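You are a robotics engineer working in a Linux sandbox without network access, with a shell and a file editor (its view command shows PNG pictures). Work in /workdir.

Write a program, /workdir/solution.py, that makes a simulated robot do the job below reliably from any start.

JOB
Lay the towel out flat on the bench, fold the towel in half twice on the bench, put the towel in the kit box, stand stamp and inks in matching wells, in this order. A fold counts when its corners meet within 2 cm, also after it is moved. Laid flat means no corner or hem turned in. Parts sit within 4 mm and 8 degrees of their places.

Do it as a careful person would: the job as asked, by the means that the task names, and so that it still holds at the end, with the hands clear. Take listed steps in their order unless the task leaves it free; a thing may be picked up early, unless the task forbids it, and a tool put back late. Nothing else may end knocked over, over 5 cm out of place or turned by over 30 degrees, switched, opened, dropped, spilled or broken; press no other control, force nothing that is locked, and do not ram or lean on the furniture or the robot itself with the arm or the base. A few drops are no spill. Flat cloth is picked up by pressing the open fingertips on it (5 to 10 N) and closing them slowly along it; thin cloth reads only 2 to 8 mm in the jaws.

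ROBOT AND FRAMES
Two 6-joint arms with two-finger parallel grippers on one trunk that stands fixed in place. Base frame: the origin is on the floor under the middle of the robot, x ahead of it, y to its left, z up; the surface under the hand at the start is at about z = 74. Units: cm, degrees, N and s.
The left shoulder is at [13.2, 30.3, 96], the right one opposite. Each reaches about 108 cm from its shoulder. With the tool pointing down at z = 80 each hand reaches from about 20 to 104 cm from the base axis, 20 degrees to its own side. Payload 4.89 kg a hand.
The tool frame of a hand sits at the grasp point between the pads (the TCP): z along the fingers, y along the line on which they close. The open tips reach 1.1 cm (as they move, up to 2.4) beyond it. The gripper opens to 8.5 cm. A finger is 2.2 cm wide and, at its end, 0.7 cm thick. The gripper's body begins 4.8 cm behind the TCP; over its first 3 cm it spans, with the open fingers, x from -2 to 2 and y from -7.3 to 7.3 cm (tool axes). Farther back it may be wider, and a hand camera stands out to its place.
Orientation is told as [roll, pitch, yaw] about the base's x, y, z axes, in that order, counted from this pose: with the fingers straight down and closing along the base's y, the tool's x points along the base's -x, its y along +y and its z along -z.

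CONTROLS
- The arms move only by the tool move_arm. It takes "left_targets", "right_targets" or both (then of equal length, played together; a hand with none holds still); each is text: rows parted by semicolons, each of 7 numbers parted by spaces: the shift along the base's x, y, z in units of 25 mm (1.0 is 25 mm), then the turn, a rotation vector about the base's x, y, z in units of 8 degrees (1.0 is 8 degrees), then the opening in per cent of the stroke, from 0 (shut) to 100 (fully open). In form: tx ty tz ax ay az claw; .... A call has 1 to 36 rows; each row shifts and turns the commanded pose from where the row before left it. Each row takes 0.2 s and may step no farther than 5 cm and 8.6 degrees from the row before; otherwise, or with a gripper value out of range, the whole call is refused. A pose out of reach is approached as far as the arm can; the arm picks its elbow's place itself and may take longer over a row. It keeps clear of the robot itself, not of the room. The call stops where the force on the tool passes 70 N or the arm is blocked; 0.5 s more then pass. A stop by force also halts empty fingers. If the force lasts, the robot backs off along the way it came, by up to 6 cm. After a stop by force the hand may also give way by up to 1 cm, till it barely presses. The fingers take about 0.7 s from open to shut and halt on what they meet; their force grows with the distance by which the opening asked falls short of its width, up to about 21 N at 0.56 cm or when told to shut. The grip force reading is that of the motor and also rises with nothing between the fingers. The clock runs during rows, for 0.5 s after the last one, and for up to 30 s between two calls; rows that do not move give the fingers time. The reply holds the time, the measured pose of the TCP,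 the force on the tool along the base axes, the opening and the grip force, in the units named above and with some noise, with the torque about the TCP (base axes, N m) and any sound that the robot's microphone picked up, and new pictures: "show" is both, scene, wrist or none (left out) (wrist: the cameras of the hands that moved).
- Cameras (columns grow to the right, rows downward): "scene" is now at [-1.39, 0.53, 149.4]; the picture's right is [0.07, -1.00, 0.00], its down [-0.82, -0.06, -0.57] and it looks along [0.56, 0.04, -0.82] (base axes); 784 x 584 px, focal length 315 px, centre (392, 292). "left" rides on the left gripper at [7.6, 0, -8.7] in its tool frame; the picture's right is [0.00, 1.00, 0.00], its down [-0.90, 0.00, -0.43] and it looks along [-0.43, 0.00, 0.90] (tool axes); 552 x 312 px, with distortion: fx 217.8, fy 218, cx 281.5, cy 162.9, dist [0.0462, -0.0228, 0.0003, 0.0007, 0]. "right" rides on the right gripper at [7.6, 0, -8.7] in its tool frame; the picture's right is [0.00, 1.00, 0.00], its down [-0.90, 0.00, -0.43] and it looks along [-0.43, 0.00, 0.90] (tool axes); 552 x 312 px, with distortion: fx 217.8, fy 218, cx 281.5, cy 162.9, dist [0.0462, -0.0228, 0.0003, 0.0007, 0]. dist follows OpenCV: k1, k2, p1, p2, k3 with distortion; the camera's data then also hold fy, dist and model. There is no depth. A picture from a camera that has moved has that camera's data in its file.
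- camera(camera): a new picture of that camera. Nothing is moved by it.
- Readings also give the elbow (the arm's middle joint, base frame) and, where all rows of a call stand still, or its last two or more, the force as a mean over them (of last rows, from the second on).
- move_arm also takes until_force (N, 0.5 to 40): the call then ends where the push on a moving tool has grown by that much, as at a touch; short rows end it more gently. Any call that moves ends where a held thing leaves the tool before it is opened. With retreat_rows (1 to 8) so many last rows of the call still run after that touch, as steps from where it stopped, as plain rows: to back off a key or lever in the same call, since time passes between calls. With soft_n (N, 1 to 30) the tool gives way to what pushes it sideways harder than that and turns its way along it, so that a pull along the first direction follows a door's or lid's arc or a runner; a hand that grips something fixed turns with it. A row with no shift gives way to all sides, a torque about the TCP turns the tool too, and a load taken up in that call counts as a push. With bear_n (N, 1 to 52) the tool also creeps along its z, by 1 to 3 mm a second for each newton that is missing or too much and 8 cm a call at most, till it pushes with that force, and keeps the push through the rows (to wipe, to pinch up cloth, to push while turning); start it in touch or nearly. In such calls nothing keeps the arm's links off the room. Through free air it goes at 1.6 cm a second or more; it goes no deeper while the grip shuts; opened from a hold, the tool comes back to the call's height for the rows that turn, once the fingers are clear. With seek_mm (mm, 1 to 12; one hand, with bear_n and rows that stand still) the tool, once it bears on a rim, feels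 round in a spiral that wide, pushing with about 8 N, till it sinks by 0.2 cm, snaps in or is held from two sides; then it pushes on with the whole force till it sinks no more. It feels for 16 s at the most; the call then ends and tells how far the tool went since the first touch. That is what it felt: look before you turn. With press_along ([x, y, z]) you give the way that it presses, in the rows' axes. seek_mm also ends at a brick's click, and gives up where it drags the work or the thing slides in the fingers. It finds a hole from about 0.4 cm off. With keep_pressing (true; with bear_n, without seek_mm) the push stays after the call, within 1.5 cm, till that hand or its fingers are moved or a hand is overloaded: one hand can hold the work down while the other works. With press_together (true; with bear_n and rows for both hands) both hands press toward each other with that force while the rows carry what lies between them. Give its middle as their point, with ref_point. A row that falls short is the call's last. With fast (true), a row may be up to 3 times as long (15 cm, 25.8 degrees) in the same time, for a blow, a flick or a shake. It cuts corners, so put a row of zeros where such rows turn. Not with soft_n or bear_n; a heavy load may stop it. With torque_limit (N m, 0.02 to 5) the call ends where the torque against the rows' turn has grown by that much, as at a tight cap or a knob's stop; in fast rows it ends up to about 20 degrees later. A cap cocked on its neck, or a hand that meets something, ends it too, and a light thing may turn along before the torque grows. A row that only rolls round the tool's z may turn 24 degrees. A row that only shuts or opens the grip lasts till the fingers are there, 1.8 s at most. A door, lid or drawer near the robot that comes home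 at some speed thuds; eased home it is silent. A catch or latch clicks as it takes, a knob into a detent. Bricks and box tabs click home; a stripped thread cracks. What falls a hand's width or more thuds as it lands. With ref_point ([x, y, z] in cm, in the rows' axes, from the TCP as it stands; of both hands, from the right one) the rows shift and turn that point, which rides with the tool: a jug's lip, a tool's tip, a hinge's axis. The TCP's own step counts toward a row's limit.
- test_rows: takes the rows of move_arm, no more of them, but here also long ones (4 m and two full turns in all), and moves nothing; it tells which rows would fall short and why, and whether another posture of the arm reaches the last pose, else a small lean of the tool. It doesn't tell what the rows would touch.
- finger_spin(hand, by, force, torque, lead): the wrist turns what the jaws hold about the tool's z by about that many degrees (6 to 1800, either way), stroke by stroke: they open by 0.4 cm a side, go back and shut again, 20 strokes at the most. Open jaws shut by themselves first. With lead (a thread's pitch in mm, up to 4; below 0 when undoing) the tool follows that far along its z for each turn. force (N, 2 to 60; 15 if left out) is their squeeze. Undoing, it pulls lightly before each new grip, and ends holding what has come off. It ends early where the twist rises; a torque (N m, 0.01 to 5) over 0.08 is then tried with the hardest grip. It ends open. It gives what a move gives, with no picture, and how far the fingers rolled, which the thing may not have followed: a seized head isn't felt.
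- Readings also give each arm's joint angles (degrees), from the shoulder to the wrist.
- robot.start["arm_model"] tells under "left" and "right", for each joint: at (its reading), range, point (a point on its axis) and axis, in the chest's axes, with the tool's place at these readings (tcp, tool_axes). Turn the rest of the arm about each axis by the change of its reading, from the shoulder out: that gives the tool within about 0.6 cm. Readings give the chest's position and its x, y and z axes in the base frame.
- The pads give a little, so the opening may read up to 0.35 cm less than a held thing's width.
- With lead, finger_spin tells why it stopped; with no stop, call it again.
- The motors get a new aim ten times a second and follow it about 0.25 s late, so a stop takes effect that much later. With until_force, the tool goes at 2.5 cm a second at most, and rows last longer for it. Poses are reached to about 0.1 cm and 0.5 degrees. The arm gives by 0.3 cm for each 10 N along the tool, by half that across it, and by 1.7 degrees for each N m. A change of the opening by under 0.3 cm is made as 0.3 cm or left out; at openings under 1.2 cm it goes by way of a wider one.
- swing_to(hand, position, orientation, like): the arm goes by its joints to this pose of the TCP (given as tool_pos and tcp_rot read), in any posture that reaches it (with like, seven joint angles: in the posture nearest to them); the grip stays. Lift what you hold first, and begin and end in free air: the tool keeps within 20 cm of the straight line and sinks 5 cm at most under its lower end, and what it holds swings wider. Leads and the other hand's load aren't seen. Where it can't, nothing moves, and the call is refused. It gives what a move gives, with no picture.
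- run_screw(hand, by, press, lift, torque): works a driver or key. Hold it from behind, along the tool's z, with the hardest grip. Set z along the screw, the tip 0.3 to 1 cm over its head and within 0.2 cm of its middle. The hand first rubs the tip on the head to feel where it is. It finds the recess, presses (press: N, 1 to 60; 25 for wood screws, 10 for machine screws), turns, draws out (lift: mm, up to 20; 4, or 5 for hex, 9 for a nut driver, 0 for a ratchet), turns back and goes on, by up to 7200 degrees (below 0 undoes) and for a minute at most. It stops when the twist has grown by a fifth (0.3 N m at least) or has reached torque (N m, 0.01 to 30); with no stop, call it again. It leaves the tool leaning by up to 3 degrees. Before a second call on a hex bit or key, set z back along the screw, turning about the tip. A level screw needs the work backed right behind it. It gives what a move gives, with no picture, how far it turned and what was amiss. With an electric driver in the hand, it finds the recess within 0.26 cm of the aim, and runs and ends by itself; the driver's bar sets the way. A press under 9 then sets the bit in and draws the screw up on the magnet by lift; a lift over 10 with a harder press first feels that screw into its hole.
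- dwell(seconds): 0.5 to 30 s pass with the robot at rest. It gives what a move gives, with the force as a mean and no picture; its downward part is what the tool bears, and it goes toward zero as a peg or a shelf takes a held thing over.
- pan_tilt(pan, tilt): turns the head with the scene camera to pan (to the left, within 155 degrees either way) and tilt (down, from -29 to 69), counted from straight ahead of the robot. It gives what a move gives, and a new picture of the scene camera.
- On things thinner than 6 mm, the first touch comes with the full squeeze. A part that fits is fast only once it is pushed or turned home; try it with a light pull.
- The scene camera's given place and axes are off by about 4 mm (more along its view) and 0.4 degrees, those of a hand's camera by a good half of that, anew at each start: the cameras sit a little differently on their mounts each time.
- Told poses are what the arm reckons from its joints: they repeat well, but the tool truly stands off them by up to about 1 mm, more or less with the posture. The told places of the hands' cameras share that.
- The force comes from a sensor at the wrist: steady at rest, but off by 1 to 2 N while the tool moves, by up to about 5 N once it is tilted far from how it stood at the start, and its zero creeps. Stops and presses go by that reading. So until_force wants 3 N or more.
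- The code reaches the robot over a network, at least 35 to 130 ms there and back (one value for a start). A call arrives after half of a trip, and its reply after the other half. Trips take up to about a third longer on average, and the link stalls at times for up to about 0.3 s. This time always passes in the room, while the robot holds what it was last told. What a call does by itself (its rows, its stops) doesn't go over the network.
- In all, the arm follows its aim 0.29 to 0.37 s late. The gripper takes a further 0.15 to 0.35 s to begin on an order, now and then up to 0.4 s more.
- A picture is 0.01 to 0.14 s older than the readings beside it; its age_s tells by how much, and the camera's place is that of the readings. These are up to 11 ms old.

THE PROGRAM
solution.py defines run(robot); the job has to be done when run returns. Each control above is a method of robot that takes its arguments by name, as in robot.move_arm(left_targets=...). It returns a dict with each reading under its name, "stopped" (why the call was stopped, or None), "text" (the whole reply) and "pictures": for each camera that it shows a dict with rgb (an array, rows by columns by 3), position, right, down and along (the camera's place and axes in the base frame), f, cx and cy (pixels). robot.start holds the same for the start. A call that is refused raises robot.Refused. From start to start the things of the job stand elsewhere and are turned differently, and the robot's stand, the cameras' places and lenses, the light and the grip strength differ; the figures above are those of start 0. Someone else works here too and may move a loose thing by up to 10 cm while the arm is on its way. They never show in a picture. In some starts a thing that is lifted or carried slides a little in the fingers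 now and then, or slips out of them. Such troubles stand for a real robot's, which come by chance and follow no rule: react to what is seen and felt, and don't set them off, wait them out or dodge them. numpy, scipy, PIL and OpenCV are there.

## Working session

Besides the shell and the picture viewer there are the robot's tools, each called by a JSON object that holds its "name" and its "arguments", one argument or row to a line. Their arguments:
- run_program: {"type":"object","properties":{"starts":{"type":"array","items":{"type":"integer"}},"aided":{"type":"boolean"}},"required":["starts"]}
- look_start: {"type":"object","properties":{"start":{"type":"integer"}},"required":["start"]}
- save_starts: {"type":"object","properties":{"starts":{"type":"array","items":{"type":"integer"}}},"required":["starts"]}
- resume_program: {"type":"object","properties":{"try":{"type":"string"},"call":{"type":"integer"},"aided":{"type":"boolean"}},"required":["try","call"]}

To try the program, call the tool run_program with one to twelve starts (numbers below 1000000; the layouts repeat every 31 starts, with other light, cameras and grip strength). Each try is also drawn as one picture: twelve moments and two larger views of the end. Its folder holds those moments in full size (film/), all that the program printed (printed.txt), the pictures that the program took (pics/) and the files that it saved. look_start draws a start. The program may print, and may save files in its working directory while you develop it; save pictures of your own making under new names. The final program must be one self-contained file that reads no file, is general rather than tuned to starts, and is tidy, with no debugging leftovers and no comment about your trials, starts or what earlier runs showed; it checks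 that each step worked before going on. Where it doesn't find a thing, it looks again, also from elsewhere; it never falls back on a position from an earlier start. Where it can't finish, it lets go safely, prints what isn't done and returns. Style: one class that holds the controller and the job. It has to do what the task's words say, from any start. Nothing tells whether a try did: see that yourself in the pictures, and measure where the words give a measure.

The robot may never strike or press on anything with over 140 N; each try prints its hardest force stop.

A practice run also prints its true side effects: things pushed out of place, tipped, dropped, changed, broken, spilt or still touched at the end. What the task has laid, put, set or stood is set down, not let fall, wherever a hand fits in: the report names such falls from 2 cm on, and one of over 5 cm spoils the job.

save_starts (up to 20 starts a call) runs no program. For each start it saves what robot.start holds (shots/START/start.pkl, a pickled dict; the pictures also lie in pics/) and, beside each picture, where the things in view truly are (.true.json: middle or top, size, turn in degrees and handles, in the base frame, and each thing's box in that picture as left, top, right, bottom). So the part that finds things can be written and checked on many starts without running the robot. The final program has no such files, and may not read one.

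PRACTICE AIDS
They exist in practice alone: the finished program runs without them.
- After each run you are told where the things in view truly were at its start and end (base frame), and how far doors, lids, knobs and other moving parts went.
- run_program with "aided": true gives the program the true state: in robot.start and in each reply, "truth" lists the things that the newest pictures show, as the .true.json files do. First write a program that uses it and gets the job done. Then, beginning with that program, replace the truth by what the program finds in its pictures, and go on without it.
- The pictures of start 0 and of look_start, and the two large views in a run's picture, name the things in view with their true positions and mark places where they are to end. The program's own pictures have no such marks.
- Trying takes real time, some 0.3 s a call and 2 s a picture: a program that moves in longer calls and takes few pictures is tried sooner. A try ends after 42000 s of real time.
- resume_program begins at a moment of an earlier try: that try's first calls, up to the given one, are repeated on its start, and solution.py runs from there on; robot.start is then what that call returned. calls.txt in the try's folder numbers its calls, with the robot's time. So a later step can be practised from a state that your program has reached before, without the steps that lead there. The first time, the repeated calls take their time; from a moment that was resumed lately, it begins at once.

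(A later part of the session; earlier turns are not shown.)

```bash
cd /workdir && cut -c1-400 runs/003_start1/printed.txt | head -150; cat runs/003_start1/calls.txt | cut -c1-200; ls runs/003_start1/*
```

```text
['Refused', 'start']
<class 'list'>
   TOWEL  {'centre': [75.6, 25.4, 76.8], 'top_z': 84.2, 'own_corners': [[71.7, 38.5, 74.1], [82.8, 27.7, 74.1], [62.9, 14.8, 74.1], [74.1, 34.4, 78.4]], 'lies_open': 0.15}
[1s t=1.9] over l:[71.64, 25.41, 95.0] [-0.1, 0.1, 0.0] F[0.3, 0.0, 0.3] w8.51 g0.1 r:[60.57, -49.84, 100.54] [0.0, -0.1, 0.0] F[0.4, 0.3, 0.5] w8.51 g0.0 None
time: 1.9
left_tool_pos: [71.64, 25.41, 95.0]
left_tcp_rot: [-0.1, 0.1, 0.0]
left_force: [0.3, 0.0, 0.3]
left_torque: [0.01, 0.04, 0.01]
left_grip_width: 8.51
left_grip_force: 0.1
left_joint angles: [2.7, 28.0, 0.0, 83.5, 111.3, 89.9, 2.8]
left_elbow: [25.9, 40.38, 133.51]
right_tool_pos: [60.57, -49.84, 100.54]
right_tcp_rot: [0.0, -0.1, 0.0]
right_force: [0.4, 0.3, 0.5]
right_torque: [-0.04, 0.06, 0.0]
right_grip_width: 8.51
right_grip_force: 0.0
right_joint angles: [-22.2, 8.9, 0.0, 100.9, 109.8, 90.0, -22.3]
right_elbow: [12.39, -43.81, 138.02]
left joints allow a turn about the tool's z of: [170.0, -170.0]
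chest position: [-0.02, -0.02, 95.99]
chest axes: [[1.0, 0.0, 0.0001], [0.0, 1.0, 0.0001], [-0.0001, -0.0001, 1.0]]
head pan, tilt: [-2.9, 48.7]
['stopped', 'text', 'time', 'left_tool_pos', 'left_tcp_rot', 'left_force', 'left_torque', 'left_grip_width', 'left_grip_force', 'left_joint angles', 'left_elbow', 'right_tool_pos', 'right_tcp_rot', 'right_force', 'right_torque', 'right_grip_width', 'right_grip_force', 'right_joint angles', 'right_elbow', "left joints allow a turn about the tool's z of", 'chest position', 'chest axes', 'head pan, t
[3s t=3.7] over corner l:[64.81, 14.32, 83.95] [0.2, -0.3, 0.1] F[0.4, 0.3, 0.4] w5.09 g0.2 r:[60.58, -49.83, 100.54] [0.0, 0.0, 0.0] F[-0.1, 0.7, 0.1] w8.51 g0.2 None
[6s t=8.0] touch l:[64.96, 14.31, 76.08] [0.1, -0.3, 0.1] F[0.3, 0.5, 1.7] w5.09 g0.1 r:[60.59, -49.82, 100.53] [0.0, 0.0, 0.0] F[0.3, 0.3, 0.0] w8.51 g0.0 stopped in row 9 (left hand): the force on the tool changed by as much as was asked; the commanded pose now lies on the row's line, as far along as the tool got
time: 8.0
left_tool_pos: [64.96, 14.31, 76.08]
left_tcp_rot: [0.1, -0.3, 0.1]
left_force: [0.3, 0.5, 1.7]
left_torque: [-0.04, 0.02, 0.02]
left_grip_width: 5.09
left_grip_force: 0.1
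left_joint angles: [13.3, 39.3, 0.0, 97.7, 137.2, 90.1, 13.4]
left_elbow: [31.99, 35.11, 128.89]
right_tool_pos: [60.59, -49.82, 100.53]
right_tcp_rot: [0.0, 0.0, 0.0]
right_force: [0.3, 0.3, 0.0]
right_torque: [-0.04, 0.05, 0.0]
right_grip_width: 8.51
right_grip_force: 0.0
right_joint angles: [-22.2, 8.9, 0.0, 100.8, 109.8, 90.0, -22.2]
right_elbow: [12.39, -43.81, 138.02]
left joints allow a turn about the tool's z of: [180.0, -160.0]
chest position: [-0.01, -0.02, 95.99]
chest axes: [[1.0, 0.0, 0.0], [0.0, 1.0, 0.0], [0.0, 0.0, 1.0]]
head pan, tilt: [-2.9, 48.7]
stopped in row 9 (left hand): the force on the tool changed by as much as was asked; the commanded pose now lies on the row's line, as far along as the tool got
[45s t=27.8] pinch l:[64.97, 14.28, 76.4] [0.0, 0.0, 0.0] F[-1.4, 0.5, 7.9] w0.27 g19.7 r:[60.57, -49.82, 100.55] [0.0, -0.1, 0.0] F[0.4, 0.5, 0.1] w8.51 g0.1 None
time: 27.8
left_tool_pos: [64.97, 14.28, 76.4]
left_tcp_rot: [0.0, 0.0, 0.0]
left_force: [-1.4, 0.5, 7.9]
left_mean force: [-1.12, 0.45, 7.32]
left_torque: [0.01, 0.05, 0.0]
left_grip_width: 0.27
left_grip_force: 19.7
left_joint angles: [13.3, 39.1, 0.0, 97.4, 136.5, 90.0, 13.3]
left_elbow: [31.89, 35.2, 129.01]
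right_tool_pos: [60.57, -49.82, 100.55]
right_tcp_rot: [0.0, -0.1, 0.0]
right_force: [0.4, 0.5, 0.1]
right_mean force: [0.32, 0.44, 0.12]
right_torque: [-0.07, 0.07, 0.0]
right_grip_width: 8.51
right_grip_force: 0.1
right_joint angles: [-22.2, 8.9, 0.0, 100.8, 109.8, 90.0, -22.2]
right_elbow: [12.39, -43.81, 138.02]
left joints allow a turn about the tool's z of: [180.0, -160.0]
chest position: [-0.03, -0.02, 95.99]
chest axes: [[1.0, 0.0, 0.0002], [0.0, 1.0, 0.0], [-0.0002, 0.0, 1.0]]
head pan, tilt: [-2.9, 48.7]
[53s t=29.4] lift l:[64.86, 14.36, 89.78] [0.0, 0.0, 0.1] F[0.2, -0.3, -0.3] w0.27 g20.0 r:[60.59, -49.82, 100.53] [0.0, 0.0, 0.0] F[0.1, 0.2, 0.1] w8.51 g0.0 None
   TOWEL  {'centre': [74.8, 25.3, 77.9], 'top_z': 89.7, 'own_corners': [[71.8, 38.4, 74.1], [83.2, 26.3, 74.2], [63.4, 14.4, 89.7], [74.4, 34.1, 78.6]], 'lies_open': 0.14}
[66s t=32.8] lift2 l:[54.9, 14.98, 139.95] [0.0, 0.0, 0.0] F[0.1, -0.1, -0.5] w0.27 g19.7 r:[60.58, -49.8, 100.54] [0.0, -0.1, 0.0] F[-0.1, 0.2, 0.3] w8.51 g0.0 None
time: 32.8
left_tool_pos: [54.9, 14.98, 139.95]
left_tcp_rot: [0.0, 0.0, 0.0]
left_force: [0.1, -0.1, -0.5]
left_torque: [0.01, 0.03, 0.01]
left_grip_width: 0.27
left_grip_force: 19.7
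left_joint angles: [15.1, 27.2, 0.0, 12.0, 39.2, 90.0, 15.1]
left_elbow: [24.6, 36.3, 133.79]
right_tool_pos: [60.58, -49.8, 100.54]
right_tcp_rot: [0.0, -0.1, 0.0]
right_force: [-0.1, 0.2, 0.3]
right_torque: [-0.03, -0.02, 0.01]
right_grip_width: 8.51
right_grip_force: 0.0
right_joint angles: [-22.2, 8.9, 0.0, 100.9, 109.8, 90.0, -22.2]
right_elbow: [12.39, -43.81, 138.02]
left joints allow a turn about the tool's z of: [190.0, -160.0]
chest position: [-0.01, -0.02, 95.99]
chest axes: [[1.0, 0.0, 0.0], [0.0, 1.0, 0.0], [0.0, 0.0, 1.0]]
head pan, tilt: [-2.9, 48.7]
   TOWEL  {'centre': [58.2, 15.2, 111.5], 'top_z': 139.8, 'own_corners': [[58.8, 12.5, 84.3], [55.6, 17.7, 108.5], [53.5, 15.0, 139.8], [50.0, 17.4, 97.5]], 'lies_open': 0.08}
{'stopped': None, 'text': 'right hand would fall short: row 3 (row 3: joint 3 at its end (1 is at the shoulder); short by 48.5 cm and 0.0 degrees; no clear posture reaches the last pose from here)', 'right hand would fall short': 'row 3 (row 3: joint 3 at its end (1 is at the shoulder); short by 48.5 cm and 0.0 degrees; no clear posture reaches the last pose from here)', 'truth': [{'name': 'towel'
[96s t=39.9] dwell l:[54.95, 14.96, 139.9] [0.0, 0.0, 0.0] F[0.1, 0.0, -0.3] w0.27 g19.7 r:[60.59, -49.84, 100.54] [0.0, 0.0, 0.0] F[0.1, -0.1, 0.2] w8.51 g0.0 None
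   TOWEL  {'centre': [58.1, 15.0, 111.5], 'top_z': 139.8, 'own_corners': [[58.3, 11.9, 84.3], [55.8, 17.7, 108.5], [53.5, 15.0, 139.8], [50.1, 17.7, 97.5]], 'lies_open': 0.08}
1 1.9 s move_arm
2 2.0 s camera
3 3.7 s move_arm
4 3.8 s camera
5 8.0 s move_arm
6 27.8 s move_arm
7 27.9 s camera
8 29.4 s move_arm
9 29.5 s camera
10 32.8 s move_arm
11 34.1 s pan_tilt
12 34.2 s camera
13 34.3 s test_rows
14 39.9 s dwell
15 40.0 s camera
runs/003_start1/calls.txt
runs/003_start1/film.png
runs/003_start1/printed.txt
runs/003_start1/solution.py

runs/003_start1/film:
00_0s.png
01_8s.png
02_8s.png
03_28s.png
04_33s.png
05_33s.png
06_34s.png
07_34s.png
08_40s.png
09_40s.png
10_40s.png
11_40s.png

runs/003_start1/pics:
000_left.json
000_left.png
000_right.json
000_right.png
000_scene.json
000_scene.png
002_left.json
002_left.png
004_left.json
004_left.png
009_left.json
009_left.png
011_left.json
011_left.png
014_scene.json
014_scene.png
015_left.json
015_left.png
019_scene.json
019_scene.png
```

View /workdir/runs/003_start1/film.png

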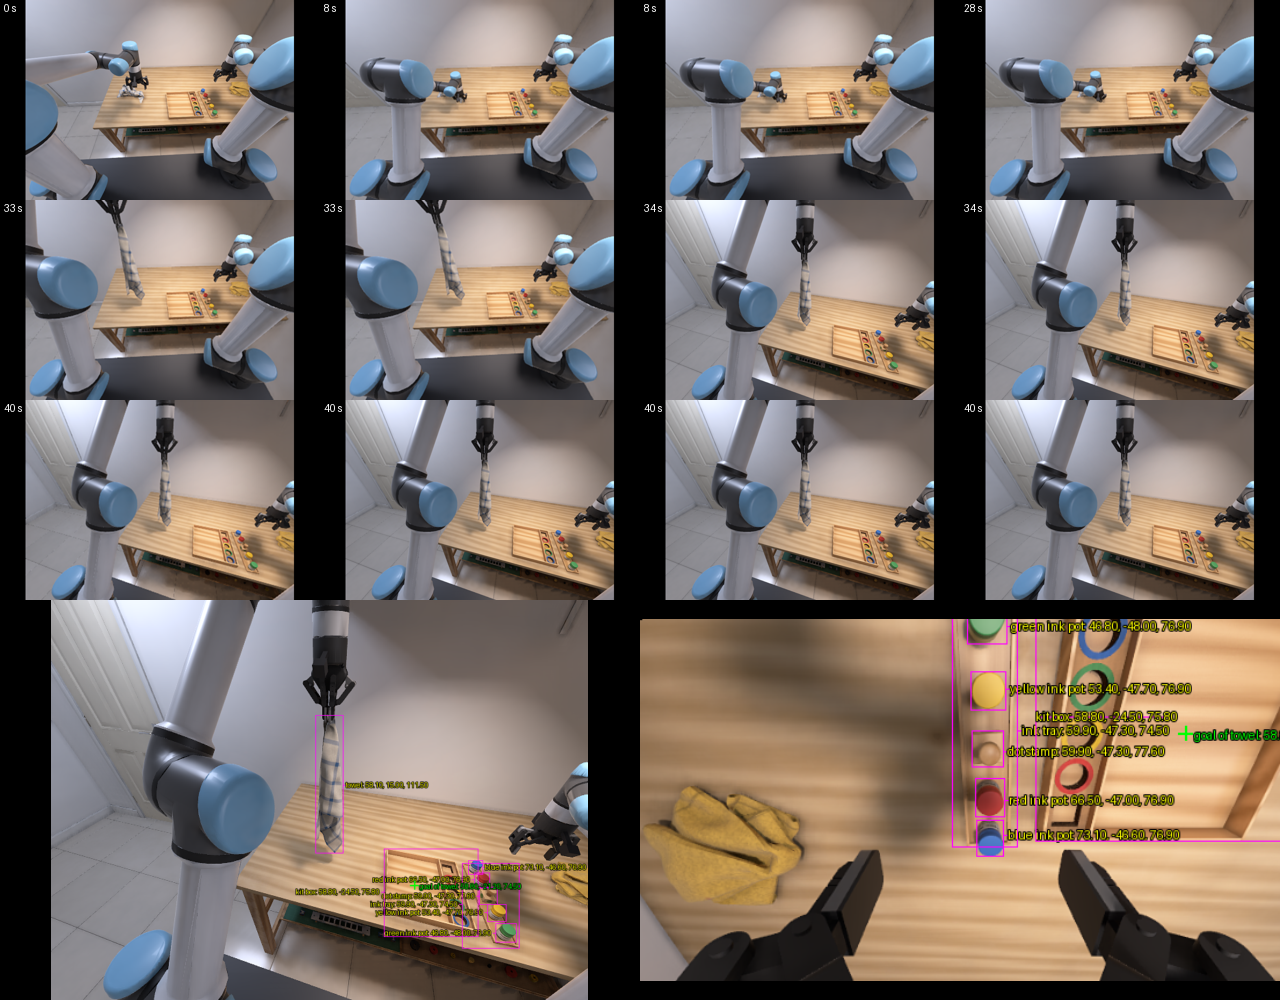

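```bash
cd /workdir && cat > dev/mont.py <<'EOF'
import sys,cv2,numpy as np,glob,os
def mont(files,out,cols=3,scale=1.0):
    ims=[]
    for f in files:
        im=cv2.imread(f) if isinstance(f,str) else f
        if scale!=1: im=cv2.resize(im,None,fx=scale,fy=scale,interpolation=cv2.INTER_CUBIC if scale>1 else cv2.INTER_AREA)
        if isinstance(f,str): cv2.putText(im,os.path.basename(f)[:-4],(5,16),0,0.5,(0,0,255),1)
        ims.append(im)
    H=max(i.shape[0] for i in ims);W=max(i.shape[1] for i in ims)
    rows=(len(ims)+cols-1)//cols
    o=np.zeros((rows*H,min(cols,len(ims))*W,3),np.uint8)
    for k,i in enumerate(ims): o[k//cols*H:k//cols*H+i.shape[0],k%cols*W:k%cols*W+i.shape[1]]=i
    cv2.imwrite(out,o)
if __name__=='__main__':
    mont(sys.argv[4:],sys.argv[1],int(sys.argv[2]),float(sys.argv[3]))
EOF
python3 dev/mont.py tmp/a.png 2 1.3 runs/003_start1/pics/0{02,04,09,11,15}_left.png
```

```text
(no output)
```

View /workdir/tmp/a.png

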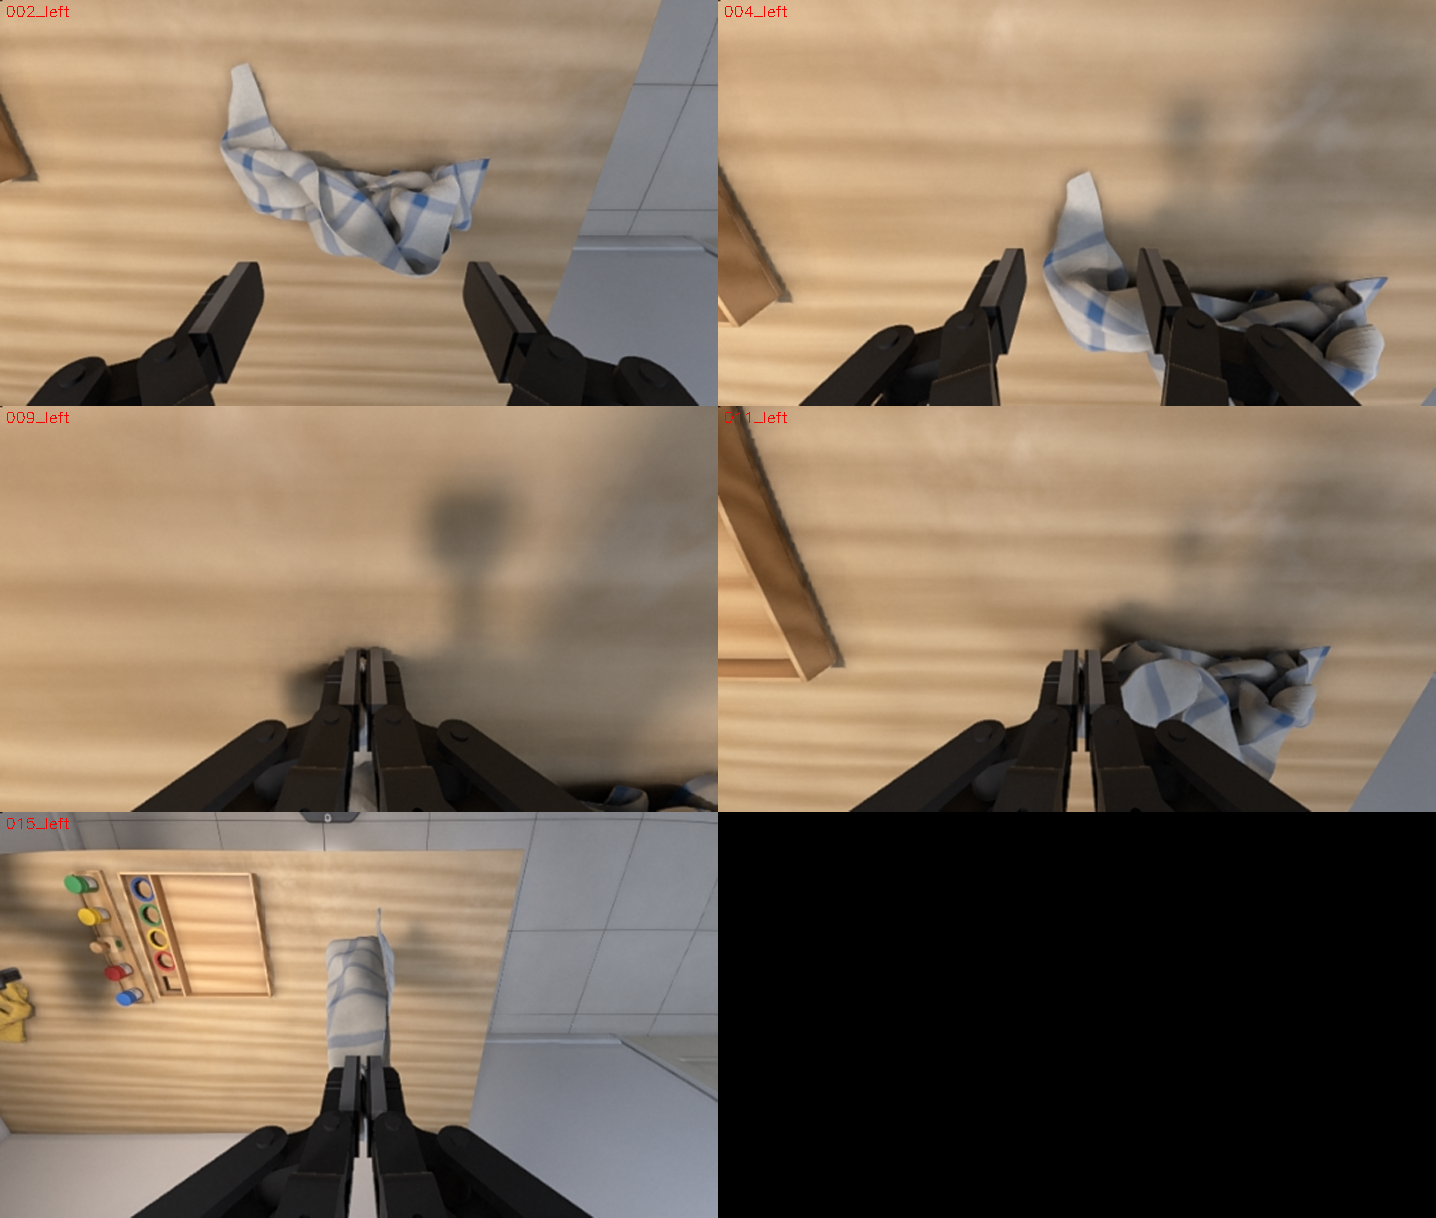

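```bash
cd /workdir && cat >> dev/base.py <<'EOF'
    def pinch(s,g,op=50,n=6,force=7):
        """g: hand -> (xy, rot)"""
        s.path({h:[([*p[:2],max(84,s.pos(h)[2])],r,op),([*p[:2],77.5],r,op)] for h,(p,r) in g.items()},tag='above')
        for h,(p,r) in g.items():
            s.go(h,[*p[:2],74.5],until_force=4,step=1,tag='touch')
        rows='; '.join(f'{0.004*(-1)**k} 0 0 0 0 0 {op*(1-(k+1)/n):.1f}' for k in range(n))+'; 0 0 0 0 0 0 0'*3
        s.upd(s.r.move_arm(**{h+'_targets':rows for h in g},bear_n=force))
        for h in g: s.claw[h]=0
        s.log('pinch')
    def corners(s): return np.array(s.truth['towel']['own_corners'])
EOF
cat > dev/e2.py <<'EOF'
def run(robot):
    b=B(robot)
    t=b.tw(); bx,by,_=b.truth['bench_top']['top']
    x0=bx-41.5; y0=by+19.5; ym=y0+30
    c=np.array(t['own_corners'][0]); ce=np.array(t['centre'])
    d=(ce-c)[:2]; d/=np.linalg.norm(d)
    b.pinch({'left':(c[:2]+2*d,rpy(0,0,-60))})
    b.path({'left':[([c[0],c[1],100],),([x0+20,y0+6,136],rpy(0,0,-90)),(None,None,None,5)]},tag='hang'); b.tw()
    b.path({'left':[([x0+20,y0+8,129],),([x0+20,y0+45,100],)]},step=2.5,tag='trail',show='scene'); b.tw()
    C=b.corners(); c=C[2]
    b.go('right',[c[0],c[1]+2,92],rpy(0,0,90),tag='view',show='wrist')
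    b.pinch({'right':(c[:2]+[0,2],rpy(0,0,90))})
    b.path({'left':[([x0+25,ym+22,112],)],'right':[([x0+25,ym-22,112],)]},tag='up'); b.tw()
    b.path({'left':[([x0+25,ym+30,112],)],'right':[([x0+25,ym-30,112],)]},until_force=3,step=1,tag='stretch',show='both'); b.tw()
    L=b.pos('left'); R=b.pos('right'); L[1]-=1; R[1]+=1
    b.path({'left':[([x0+38,L[1],104],),([x0+8,L[1],79],)],'right':[([x0+38,R[1],104],),([x0+8,R[1],79],)]},step=2.5,tag='lay'); b.tw()
    b.path({'right':[(None,None,50),([x0+10,R[1],100],)]},tag='release',show='both'); b.tw()
    C=b.corners()
    far=3 if np.linalg.norm(C[3]-C[0])>np.linalg.norm(C[1]-C[0]) else 1
    c=C[far]
    d=(C[0]-c)[:2]/np.linalg.norm((C[0]-c)[:2])+(C[2]-c)[:2]/np.linalg.norm((C[2]-c)[:2]); d/=np.linalg.norm(d)
    a=np.degrees(np.arctan2(d[1],d[0]))%360
    b.pinch({'right':(c[:2]+2.2*d,rpy(0,0,min(a,135)))})
    b.path({'left':[([x0+25,ym+18,114],)],'right':[([x0+25,ym-18,114],rpy(0,0,90))]},tag='up'); b.tw()
    b.path({'left':[([x0+25,ym+30,114],)],'right':[([x0+25,ym-30,114],)]},until_force=3,step=1,tag='stretch',show='both'); b.tw()
    L=b.pos('left'); R=b.pos('right'); L[1]-=.7; R[1]+=.7
    b.path({'left':[([x0+42,L[1],108],),([x0+8,L[1],78],)],'right':[([x0+42,R[1],108],),([x0+8,R[1],78],)]},step=2.5,tag='lay'); b.tw()
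    b.path({'left':[(None,None,50),([x0+8,L[1],90],),([x0+20,ym,105],rpy(),100)],'right':[(None,None,50),([x0+8,R[1],90],),([x0+8,ym-50,105],rpy(),100)]},tag='release',show='both'); b.tw()
EOF
cat dev/base.py dev/e2.py > solution.py
```

```text
(no output)
```

{"name": "run_program", "arguments": {
  "starts": [1,7,8,25],
  "aided": true
}}

```text
start 1: the program ran to its end; ended at 90 s after 21 calls; force stops 0; side effects: none; picture: runs/004_start1/film.png
truly, at the start (base frame, cm): towel middle [75.6, 25.4, 76.8], its own corners [[71.7, 38.5, 74.1], [82.8, 27.7, 74.1], [62.9, 14.8, 74.1], [74.1, 34.4, 78.4]], 15% lying open; bench top [82.3, -29.5, 74.0], turned -90.0 degrees; kit box top [58.8, -21.2, 74.5], turned -90.0 degrees; dot stamp middle [59.9, -47.3, 77.6], turned -177.0 degrees; red ink pot middle [66.5, -47.0, 76.9], turned -87.0 degrees; yellow ink pot middle [53.4, -47.7, 76.9], turned -87.0 degrees; green ink pot middle [46.8, -48.0, 76.9], turned -87.0 degrees; blue ink pot middle [73.1, -46.6, 76.9], turned -87.0 degrees; ink tray middle [59.9, -47.3, 74.5], turned -87.0 degrees; kit box middle [58.8, -24.5, 75.8], turned -90.0 degrees
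truly, at the end (base frame, cm): towel middle [68.0, 44.7, 75.0], its own corners [[47.8, 50.4, 74.5], [63.8, 41.2, 74.6], [61.6, 29.3, 74.1], [77.6, 40.8, 76.0]], 27% lying open; bench top [82.3, -29.5, 74.0], turned -90.0 degrees; kit box top [56.6, -20.7, 74.5], turned -88.0 degrees; dot stamp middle [59.9, -47.3, 77.6], turned -177.0 degrees; red ink pot middle [66.5, -47.0, 76.9], turned -87.0 degrees; yellow ink pot middle [53.4, -47.7, 76.9], turned -87.0 degrees; green ink pot middle [46.8, -48.0, 76.9], turned -87.0 degrees; blue ink pot middle [73.1, -46.6, 76.9], turned -87.0 degrees; kit box middle [56.7, -24.0, 75.8], turned -88.0 degrees; ink tray middle [59.9, -47.3, 74.5], turned -87.0 degrees
.4, 0.4] w0.23 g15.8 r:[48.94, -9.17, 79.99] [-0.7, 0.0, 90.1] F[3.5, 1.9, 21.4] w0.0 g10.2 None
   TOWEL  {'centre': [64.8, 42.7, 75.4], 'top_z': 80.5, 'own_corners': [[48.4, 50.6, 77.8], [59.3, 34.3, 76.3], [63.2, 22.1, 74.1], [76.9, 42.8, 75.1]], 'lies_open': 0.29}
[313s t=63.1] release l:[48.58, 49.0, 79.05] [-0.1, -0.4, -85.1] F[0.2, -0.1, 0.3] w0.23 g15.9 r:[50.55, -9.35, 99.1] [-0.2, 0.0, 90.1] F[0.2, 0.3, -0.5] w4.26 g0.1 None
   TOWEL  {'centre': [64.8, 42.7, 75.4], 'top_z': 80.5, 'own_corners': [[48.5, 50.5, 77.8], [59.3, 34.3, 76.3], [63.2, 22.1, 74.1], [76.9, 42.8, 75.0]], 'lies_open': 0.29}
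[326s t=66.1] above l:[48.62, 49.02, 79.06] [-0.1, -0.4, -85.1] F[0.1, -0.5, 0.4] w0.23 g15.7 r:[65.75, 22.8, 98.98] [-0.2, 0.0, 118.2] F[0.1, 0.1, -0.1] w4.26 g0.0 None
[333s t=67.4] touch l:[48.62, 48.99, 79.06] [-0.1, -0.4, -85.1] F[0.1, -0.6, 0.4] w0.23 g15.6 r:[65.85, 23.2, 98.25] [-0.4, -0.1, 118.1] F[-0.3, 0.1, 0.0] w4.26 g0.2 None
[346s t=70.3] pinch l:[48.63, 48.99, 79.06] [-0.1, -0.4, -85.1] F[0.1, -0.5, 0.4] w0.23 g15.8 r:[65.87, 23.21, 96.89] [-0.3, -0.1, 118.1] F[0.2, 0.3, 0.0] w0.0 g16.1 None
[365s t=73.2] up l:[65.76, 38.0, 113.96] [-0.2, -0.4, -85.1] F[0.0, 0.1, -0.3] w0.23 g15.5 r:[65.77, 2.01, 114.02] [-0.2, 0.1, 90.3] F[-0.2, 0.5, -0.4] w0.0 g16.3 None
   TOWEL  {'centre': [66.1, 35.6, 87.0], 'top_z': 113.2, 'own_corners': [[65.6, 39.5, 112.7], [59.7, 33.6, 74.5], [63.1, 22.1, 74.1], [76.3, 31.3, 84.7]], 'lies_open': 0.15}
[397s t=78.9] stretch l:[65.78, 49.98, 114.06] [-0.1, -0.4, -85.1] F[-0.2, -0.8, -0.1] w0.23 g14.9 r:[65.81, -10.02, 114.05] [-0.2, 0.1, 89.9] F[-0.1, 0.7, -0.2] w0.0 g16.3 None
   TOWEL  {'centre': [66.1, 42.7, 87.2], 'top_z': 113.3, 'own_corners': [[65.6, 51.5, 112.8], [60.0, 37.2, 74.8], [63.6, 25.8, 74.1], [72.8, 38.1, 85.0]], 'lies_open': 0.18}
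[435s t=85.0] lay l:[48.77, 49.18, 77.93] [-0.1, -0.4, -85.1] F[0.4, -0.2, 0.4] w0.23 g16.1 r:[49.64, -9.13, 79.97] [-2.2, 0.3, 90.0] F[17.6, 0.0, 45.0] w0.0 g10.3 None
   TOWEL  {'centre': [67.9, 44.7, 75.0], 'top_z': 78.0, 'own_corners': [[48.6, 50.7, 76.7], [63.8, 41.2, 74.6], [61.6, 29.3, 74.1], [77.5, 40.7, 76.1]], 'lies_open': 0.27}
[455s t=90.3] release l:[60.87, 20.01, 104.89] [-0.1, 0.1, -0.1] F[-0.5, 0.1, 0.2] w8.51 g0.0 r:[47.88, -30.11, 102.98] [2.1, -0.5, 0.0] F[0.1, 0.6, 0.0] w8.51 g0.0 None
   TOWEL  {'centre': [68.0, 44.7, 75.0], 'top_z': 78.0, 'own_corners': [[47.8, 50.4, 74.5], [63.8, 41.2, 74.6], [61.6, 29.3, 74.1], [77.6, 40.8, 76.0]], 'lies_open': 0.27}

start 7: the program ran to its end; ended at 76 s after 20 calls; force stops 0; side effects: none; picture: runs/004_start7/film.png
truly, at the start (base frame, cm): towel middle [60.6, 33.3, 76.6], its own corners [[58.7, 46.6, 74.1], [66.7, 32.7, 74.1], [50.8, 26.0, 74.1], [65.0, 42.7, 76.1]], 16% lying open; bench top [77.3, -24.5, 74.0], turned -90.0 degrees; kit box top [53.8, -16.2, 74.5], turned -90.0 degrees; dot stamp middle [56.8, -43.5, 77.6], turned -176.0 degrees; red ink pot middle [63.4, -43.1, 76.9], turned -86.0 degrees; yellow ink pot middle [50.3, -44.0, 76.9], turned -86.0 degrees; green ink pot middle [43.7, -44.4, 76.9], turned -86.0 degrees; blue ink pot middle [70.0, -42.6, 76.9], turned -86.0 degrees; ink tray middle [56.8, -43.5, 74.5], turned -86.0 degrees; kit box middle [53.8, -19.5, 75.8], turned -90.0 degrees; yellow t-shirt middle [72.0, -82.5, 76.2], its own corners (two of the hem, then the upper outer ends) [[67.0, -84.8, 74.3], [72.4, -81.9, 74.2], [75.3, -88.7, 74.1], [67.6, -71.0, 74.1]], the middle of its top edge [76.6, -79.0, 74.2], 22% lying open
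truly, at the end (base frame, cm): towel middle [60.0, -0.3, 76.1], its own corners [[68.1, 7.8, 75.6], [65.2, 0.0, 77.7], [52.0, 3.9, 74.7], [70.7, 4.6, 74.4]], 18% lying open; bench top [77.3, -24.5, 74.0], turned -90.0 degrees; kit box top [52.4, -15.8, 74.5], turned -88.0 degrees; dot stamp middle [56.8, -43.5, 77.6], turned -176.0 degrees; red ink pot middle [63.4, -43.1, 76.9], turned -86.0 degrees; yellow ink pot middle [50.3, -44.0, 76.9], turned -86.0 degrees; green ink pot middle [43.7, -44.4, 76.9], turned -86.0 degrees; blue ink pot middle [70.0, -42.6, 76.9], turned -86.0 degrees; kit box middle [52.5, -19.1, 75.8], turned -88.0 degrees; ink tray middle [56.8, -43.5, 74.5], turned -86.0 degrees
6.8], 'top_z': 82.5, 'own_corners': [[69.7, 7.2, 75.1], [50.4, -12.7, 78.8], [62.6, -6.2, 74.6], [60.6, -4.9, 74.2]], 'lies_open': 0.23}
[281s t=47.8] release l:[43.72, 53.98, 79.09] [-0.2, 0.1, -89.0] F[0.5, 0.5, -0.1] w0.0 g13.3 r:[45.25, -4.33, 98.49] [-0.5, 0.1, 90.2] F[0.1, 0.3, -0.3] w4.29 g0.0 None
   TOWEL  {'centre': [51.3, -2.1, 76.6], 'top_z': 82.2, 'own_corners': [[69.5, 7.2, 75.0], [50.0, -12.0, 79.2], [62.1, -6.2, 74.6], [60.0, -4.9, 74.2]], 'lies_open': 0.24}
[289s t=51.1] above l:[43.72, 53.99, 79.09] [-0.1, 0.1, -89.0] F[0.1, 0.8, 0.0] w0.0 g14.0 r:[51.81, -10.72, 77.51] [0.2, 0.0, 35.0] F[-0.4, -0.5, 1.3] w4.29 g0.1 None
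[298s t=52.4] touch l:[43.72, 53.99, 79.09] [-0.2, 0.1, -89.0] F[-0.5, 0.4, -0.1] w0.0 g13.3 r:[51.87, -10.7, 77.1] [0.3, 0.0, 35.0] F[0.1, -0.4, 2.8] w4.29 g0.2 stopped in row 2 (right hand): the force on the tool changed by as much as was asked; the commanded pose now lies on the row's line, as far along as the tool got
[326s t=56.2] pinch l:[43.71, 53.99, 79.09] [-0.1, 0.1, -89.0] F[-0.5, 0.6, 0.1] w0.0 g13.5 r:[51.84, -10.68, 77.21] [0.4, -0.1, 35.0] F[-1.2, 0.1, 5.8] w0.16 g26.8 None
[343s t=59.1] up l:[60.72, 42.96, 113.95] [-0.2, 0.2, -89.0] F[0.0, 0.0, -0.4] w0.0 g13.7 r:[60.77, 6.98, 113.72] [-0.4, 0.1, 89.8] F[0.4, -0.2, -0.8] w0.16 g26.4 None
   TOWEL  {'centre': [61.2, 6.7, 91.4], 'top_z': 112.6, 'own_corners': [[70.0, 7.1, 74.9], [69.2, 6.1, 91.1], [60.4, 11.5, 102.6], [69.2, 5.3, 74.4]], 'lies_open': 0.09}
[373s t=64.7] stretch l:[60.89, 55.14, 113.94] [-0.2, 0.1, -89.0] F[0.5, -0.3, -0.1] w0.0 g13.5 r:[60.71, -5.0, 113.98] [-0.5, 0.0, 89.7] F[0.0, -0.2, -0.9] w0.16 g27.1 None
   TOWEL  {'centre': [61.1, -2.0, 91.6], 'top_z': 112.8, 'own_corners': [[69.2, 6.9, 74.7], [66.3, -8.8, 90.3], [60.6, -1.4, 102.7], [69.7, 1.6, 74.1]], 'lies_open': 0.13}
[414s t=70.9] lay l:[43.68, 54.29, 78.05] [-0.1, 0.1, -89.0] F[0.6, -0.1, 0.3] w0.0 g13.8 r:[44.72, -4.1, 79.94] [-1.9, 0.3, 89.9] F[16.2, -2.5, 44.5] w0.16 g26.2 None
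   TOWEL  {'centre': [60.2, -0.7, 76.5], 'top_z': 81.1, 'own_corners': [[68.1, 7.8, 75.7], [65.3, 0.1, 78.1], [52.1, 1.7, 74.1], [70.7, 4.5, 74.4]], 'lies_open': 0.17}
[431s t=76.1] release l:[55.91, 25.01, 104.92] [-0.1, 0.2, 0.0] F[-0.1, -0.4, -0.1] w8.46 g0.1 r:[42.9, -25.12, 102.97] [1.7, -0.4, -0.1] F[0.2, 0.4, -0.2] w8.5 g0.1 None
   TOWEL  {'centre': [60.0, -0.3, 76.1], 'top_z': 80.6, 'own_corners': [[68.1, 7.8, 75.6], [65.2, 0.0, 77.7], [52.0, 3.9, 74.7], [70.7, 4.6, 74.4]], 'lies_open': 0.18}

start 8: the program ran to its end; ended at 71 s after 20 calls; force stops 0; side effects: none; picture: runs/004_start8/film.png
truly, at the start (base frame, cm): towel middle [55.6, 36.4, 76.4], its own corners [[50.2, 48.7, 74.1], [60.9, 37.1, 74.1], [44.8, 27.1, 74.1], [58.8, 45.9, 74.1]], 18% lying open; bench top [67.3, -24.5, 74.0], turned -90.0 degrees; kit box top [43.8, -16.2, 74.5], turned -90.0 degrees; dot stamp middle [48.0, -42.9, 77.6], turned -170.0 degrees; red ink pot middle [54.5, -41.7, 76.9], turned -80.0 degrees; yellow ink pot middle [42.3, -42.9, 76.9], turned -169.0 degrees; green ink pot middle [35.0, -45.2, 76.9], turned -80.0 degrees; blue ink pot middle [61.0, -40.5, 76.9], turned -80.0 degrees; ink tray middle [48.0, -42.9, 74.5], turned -80.0 degrees; kit box middle [43.8, -19.5, 75.8], turned -90.0 degrees
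truly, at the end (base frame, cm): towel middle [46.9, 24.8, 74.2], its own corners [[35.0, 47.8, 75.0], [35.6, 1.5, 74.3], [64.9, 1.8, 74.5], [59.2, 48.7, 74.5]], 83% lying open; bench top [67.3, -24.5, 74.0], turned -90.0 degrees; kit box top [43.8, -16.2, 74.5], turned -90.0 degrees; dot stamp middle [48.0, -42.9, 77.6], turned -170.0 degrees; red ink pot middle [54.5, -41.7, 76.9], turned -80.0 degrees; yellow ink pot middle [42.3, -42.9, 76.9], turned -169.0 degrees; green ink pot middle [35.0, -45.2, 76.9], turned -80.0 degrees; blue ink pot middle [61.0, -40.5, 76.9], turned -80.0 degrees; kit box middle [43.8, -19.5, 75.8], turned -90.0 degrees; ink tray middle [48.0, -42.9, 74.5], turned -80.0 degrees
, 79.17] [-0.1, -0.2, -90.0] F[0.1, -0.2, 0.3] w0.24 g33.4 r:[35.71, 2.81, 99.94] [-0.4, -0.1, 89.9] F[-0.1, 0.2, -0.2] w4.28 g0.0 None
   TOWEL  {'centre': [38.9, 19.2, 74.7], 'top_z': 78.6, 'own_corners': [[33.8, 48.5, 77.8], [61.5, 12.5, 74.1], [40.8, 2.3, 74.1], [36.9, 18.6, 74.1]], 'lies_open': 0.55}
[268s t=49.0] above l:[33.81, 47.15, 79.17] [-0.1, -0.2, -90.0] F[-0.1, -0.1, 0.4] w0.24 g33.6 r:[59.35, 13.1, 77.53] [0.4, 0.1, 134.9] F[0.1, 0.0, 0.8] w4.28 g0.0 None
[275s t=50.6] touch l:[33.81, 47.16, 79.17] [-0.1, -0.2, -90.0] F[0.1, -0.6, 0.1] w0.24 g33.0 r:[59.47, 13.0, 76.39] [0.5, 0.1, 134.9] F[-0.1, 0.1, 2.0] w4.28 g0.4 stopped in row 3 (right hand): the force on the tool changed by as much as was asked; the commanded pose now lies on the row's line, as far along as the tool got
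[301s t=54.5] pinch l:[33.8, 47.15, 79.18] [-0.1, -0.2, -90.0] F[0.2, -0.3, 0.2] w0.24 g33.3 r:[59.45, 12.97, 76.58] [0.4, 0.3, 134.9] F[-1.3, -1.2, 6.9] w0.24 g32.3 None
[319s t=57.2] up l:[50.81, 42.98, 113.98] [-0.2, -0.2, -90.0] F[-0.9, -0.2, 0.1] w0.24 g32.9 r:[50.81, 6.96, 113.67] [-0.4, -0.3, 89.8] F[0.2, 0.4, -0.2] w0.24 g32.4 None
   TOWEL  {'centre': [51.3, 24.7, 96.6], 'top_z': 113.4, 'own_corners': [[50.8, 44.3, 112.6], [50.9, 5.3, 111.3], [53.8, 3.4, 80.5], [55.8, 45.0, 86.7]], 'lies_open': 0.15}
[334s t=60.1] stretch l:[50.83, 47.44, 113.93] [-0.1, -0.3, -90.0] F[-0.3, -2.3, 0.3] w0.24 g33.2 r:[50.74, 2.53, 113.8] [-0.4, -0.4, 89.9] F[0.2, 2.2, -0.1] w0.24 g32.1 stopped in row 6 (left hand): the force on the tool changed by as much as was asked; the commanded pose now lies on the row's line, as far along as the tool got
   TOWEL  {'centre': [50.6, 24.8, 98.6], 'top_z': 113.5, 'own_corners': [[50.8, 47.5, 112.0], [50.8, 0.9, 111.4], [51.8, 2.6, 80.2], [53.6, 47.7, 86.3]], 'lies_open': 0.08}
[371s t=66.3] lay l:[33.73, 46.79, 78.04] [-0.1, -0.2, -90.0] F[0.1, -0.5, 0.5] w0.24 g33.1 r:[33.82, 3.25, 78.1] [-0.3, -0.3, 90.0] F[0.4, 0.5, 0.4] w0.24 g32.8 None
   TOWEL  {'centre': [46.9, 24.8, 74.4], 'top_z': 77.5, 'own_corners': [[33.7, 46.8, 76.1], [33.9, 1.6, 75.7], [64.9, 1.8, 74.4], [59.2, 48.7, 74.5]], 'lies_open': 0.82}
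[382s t=70.8] release l:[45.77, 24.97, 104.96] [-0.1, 0.1, 0.2] F[-0.9, -0.1, -0.5] w8.47 g0.0 r:[33.74, -25.03, 104.98] [0.5, 0.0, 0.1] F[-0.2, 0.5, -0.2] w8.53 g0.0 None
   TOWEL  {'centre': [46.9, 24.8, 74.2], 'top_z': 76.2, 'own_corners': [[35.0, 47.8, 75.0], [35.6, 1.5, 74.3], [64.9, 1.8, 74.5], [59.2, 48.7, 74.5]], 'lies_open': 0.83}

start 25: the program ran to its end; ended at 86 s after 20 calls; force stops 0; side effects: none; picture: runs/004_start25/film.png
truly, at the start (base frame, cm): towel middle [76.7, 16.5, 76.3], its own corners [[73.8, 28.4, 74.1], [82.9, 17.0, 74.1], [65.1, 9.1, 74.1], [75.8, 28.2, 74.4]], 16% lying open; bench top [82.3, -39.5, 74.0], turned -90.0 degrees; kit box top [58.8, -31.2, 74.5], turned -90.0 degrees; dot stamp middle [60.2, -56.6, 77.6], turned 173.0 degrees; red ink pot middle [66.8, -57.3, 76.9], turned -97.0 degrees; yellow ink pot middle [53.7, -55.8, 76.9], turned -97.0 degrees; green ink pot middle [48.0, -56.3, 76.9], turned -50.0 degrees; blue ink pot middle [73.3, -58.1, 76.9], turned -97.0 degrees; kit box middle [58.8, -34.5, 75.8], turned -90.0 degrees; ink tray middle [60.2, -56.6, 74.5], turned -97.0 degrees
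truly, at the end (base frame, cm): towel middle [52.8, 12.3, 75.1], its own corners [[52.0, 31.3, 74.1], [49.3, -14.6, 74.7], [68.7, -1.1, 74.1], [52.8, 32.2, 74.5]], 40% lying open; bench top [82.3, -39.5, 74.0], turned -90.0 degrees; kit box top [58.4, -30.9, 74.5], turned -89.0 degrees; dot stamp middle [60.2, -56.6, 77.6], turned 173.0 degrees; red ink pot middle [66.8, -57.3, 76.9], turned -97.0 degrees; yellow ink pot middle [53.7, -55.8, 76.9], turned -97.0 degrees; green ink pot middle [48.0, -56.3, 76.9], turned -50.0 degrees; blue ink pot middle [73.3, -58.1, 76.9], turned -97.0 degrees; kit box middle [58.4, -34.2, 75.8], turned -89.0 degrees; ink tray middle [60.2, -56.6, 74.5], turned -97.0 degrees
.5] F[-0.8, 0.1, -0.3] w0.24 g37.4 r:[50.56, -19.11, 99.16] [0.0, 0.2, 78.5] F[-0.1, -0.3, -0.1] w4.3 g0.1 None
   TOWEL  {'centre': [61.4, 34.0, 76.0], 'top_z': 80.2, 'own_corners': [[48.4, 40.4, 75.3], [69.1, 22.0, 74.8], [66.7, 35.9, 74.1], [51.0, 39.3, 74.6]], 'lies_open': 0.2}
[313s t=51.8] above l:[48.71, 39.06, 79.13] [-0.1, -0.4, -81.5] F[0.0, -0.4, -0.3] w0.24 g37.9 r:[67.06, 21.62, 99.01] [-0.2, -0.2, 116.8] F[-0.2, -0.4, 0.2] w4.3 g0.0 None
[367s t=61.9] touch l:[48.72, 39.06, 79.13] [-0.1, -0.4, -81.5] F[0.4, -0.5, -0.2] w0.24 g37.3 r:[67.98, 23.66, 76.42] [-0.1, -0.2, 116.8] F[0.1, -0.2, 2.0] w4.3 g0.4 stopped in row 25 (right hand): the force on the tool changed by as much as was asked; the commanded pose now lies on the row's line, as far along as the tool got
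[406s t=66.8] pinch l:[48.7, 39.05, 79.14] [-0.1, -0.4, -81.5] F[0.2, -0.5, -0.4] w0.24 g37.9 r:[67.98, 23.69, 76.6] [-0.4, -0.5, 116.7] F[-0.6, -1.4, 7.7] w0.17 g37.6 None
[439s t=71.0] up l:[65.86, 28.1, 113.98] [-0.1, -0.4, -81.5] F[-0.2, 0.8, -1.2] w0.24 g37.9 r:[65.71, -8.04, 113.66] [0.4, 0.0, 90.1] F[0.0, 0.3, 0.0] w0.17 g37.8 None
   TOWEL  {'centre': [65.8, 11.1, 104.3], 'top_z': 114.6, 'own_corners': [[65.3, 29.1, 109.3], [65.7, -9.7, 112.4], [66.5, -2.9, 91.2], [66.7, 27.5, 108.3]], 'lies_open': 0.23}
[459s t=74.2] stretch l:[65.8, 33.51, 114.0] [-0.1, -0.5, -81.5] F[-0.7, -2.2, -1.0] w0.24 g37.8 r:[65.84, -13.59, 113.77] [0.4, -0.1, 90.1] F[-0.5, 1.8, 0.1] w0.17 g37.0 stopped in row 7 (left hand): the force on the tool changed by as much as was asked; the commanded pose now lies on the row's line, as far along as the tool got
   TOWEL  {'centre': [65.6, 12.3, 108.1], 'top_z': 114.6, 'own_corners': [[68.0, 31.8, 109.8], [65.8, -15.3, 112.5], [67.3, -0.4, 91.1], [68.7, 32.5, 109.9]], 'lies_open': 0.19}
[505s t=81.2] lay l:[48.79, 32.69, 77.95] [-0.1, -0.4, -81.5] F[-0.3, 0.0, 0.4] w0.24 g37.8 r:[48.76, -12.88, 78.07] [0.2, 0.1, 90.2] F[-0.4, -0.2, 0.4] w0.17 g38.3 None
   TOWEL  {'centre': [52.8, 12.3, 75.3], 'top_z': 78.4, 'own_corners': [[51.4, 31.5, 74.2], [48.8, -14.6, 76.8], [68.7, -1.1, 74.1], [51.8, 32.5, 74.2]], 'lies_open': 0.39}
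[517s t=85.9] release l:[60.76, 10.03, 104.95] [0.1, 0.0, 0.1] F[-0.1, 0.5, -0.7] w8.5 g0.0 r:[48.74, -40.04, 104.98] [0.1, -0.1, -0.2] F[-0.3, -0.1, -0.4] w8.5 g0.1 None
   TOWEL  {'centre': [52.8, 12.3, 75.1], 'top_z': 77.5, 'own_corners': [[52.0, 31.3, 74.1], [49.3, -14.6, 74.7], [68.7, -1.1, 74.1], [52.8, 32.2, 74.5]], 'lies_open': 0.4}
```

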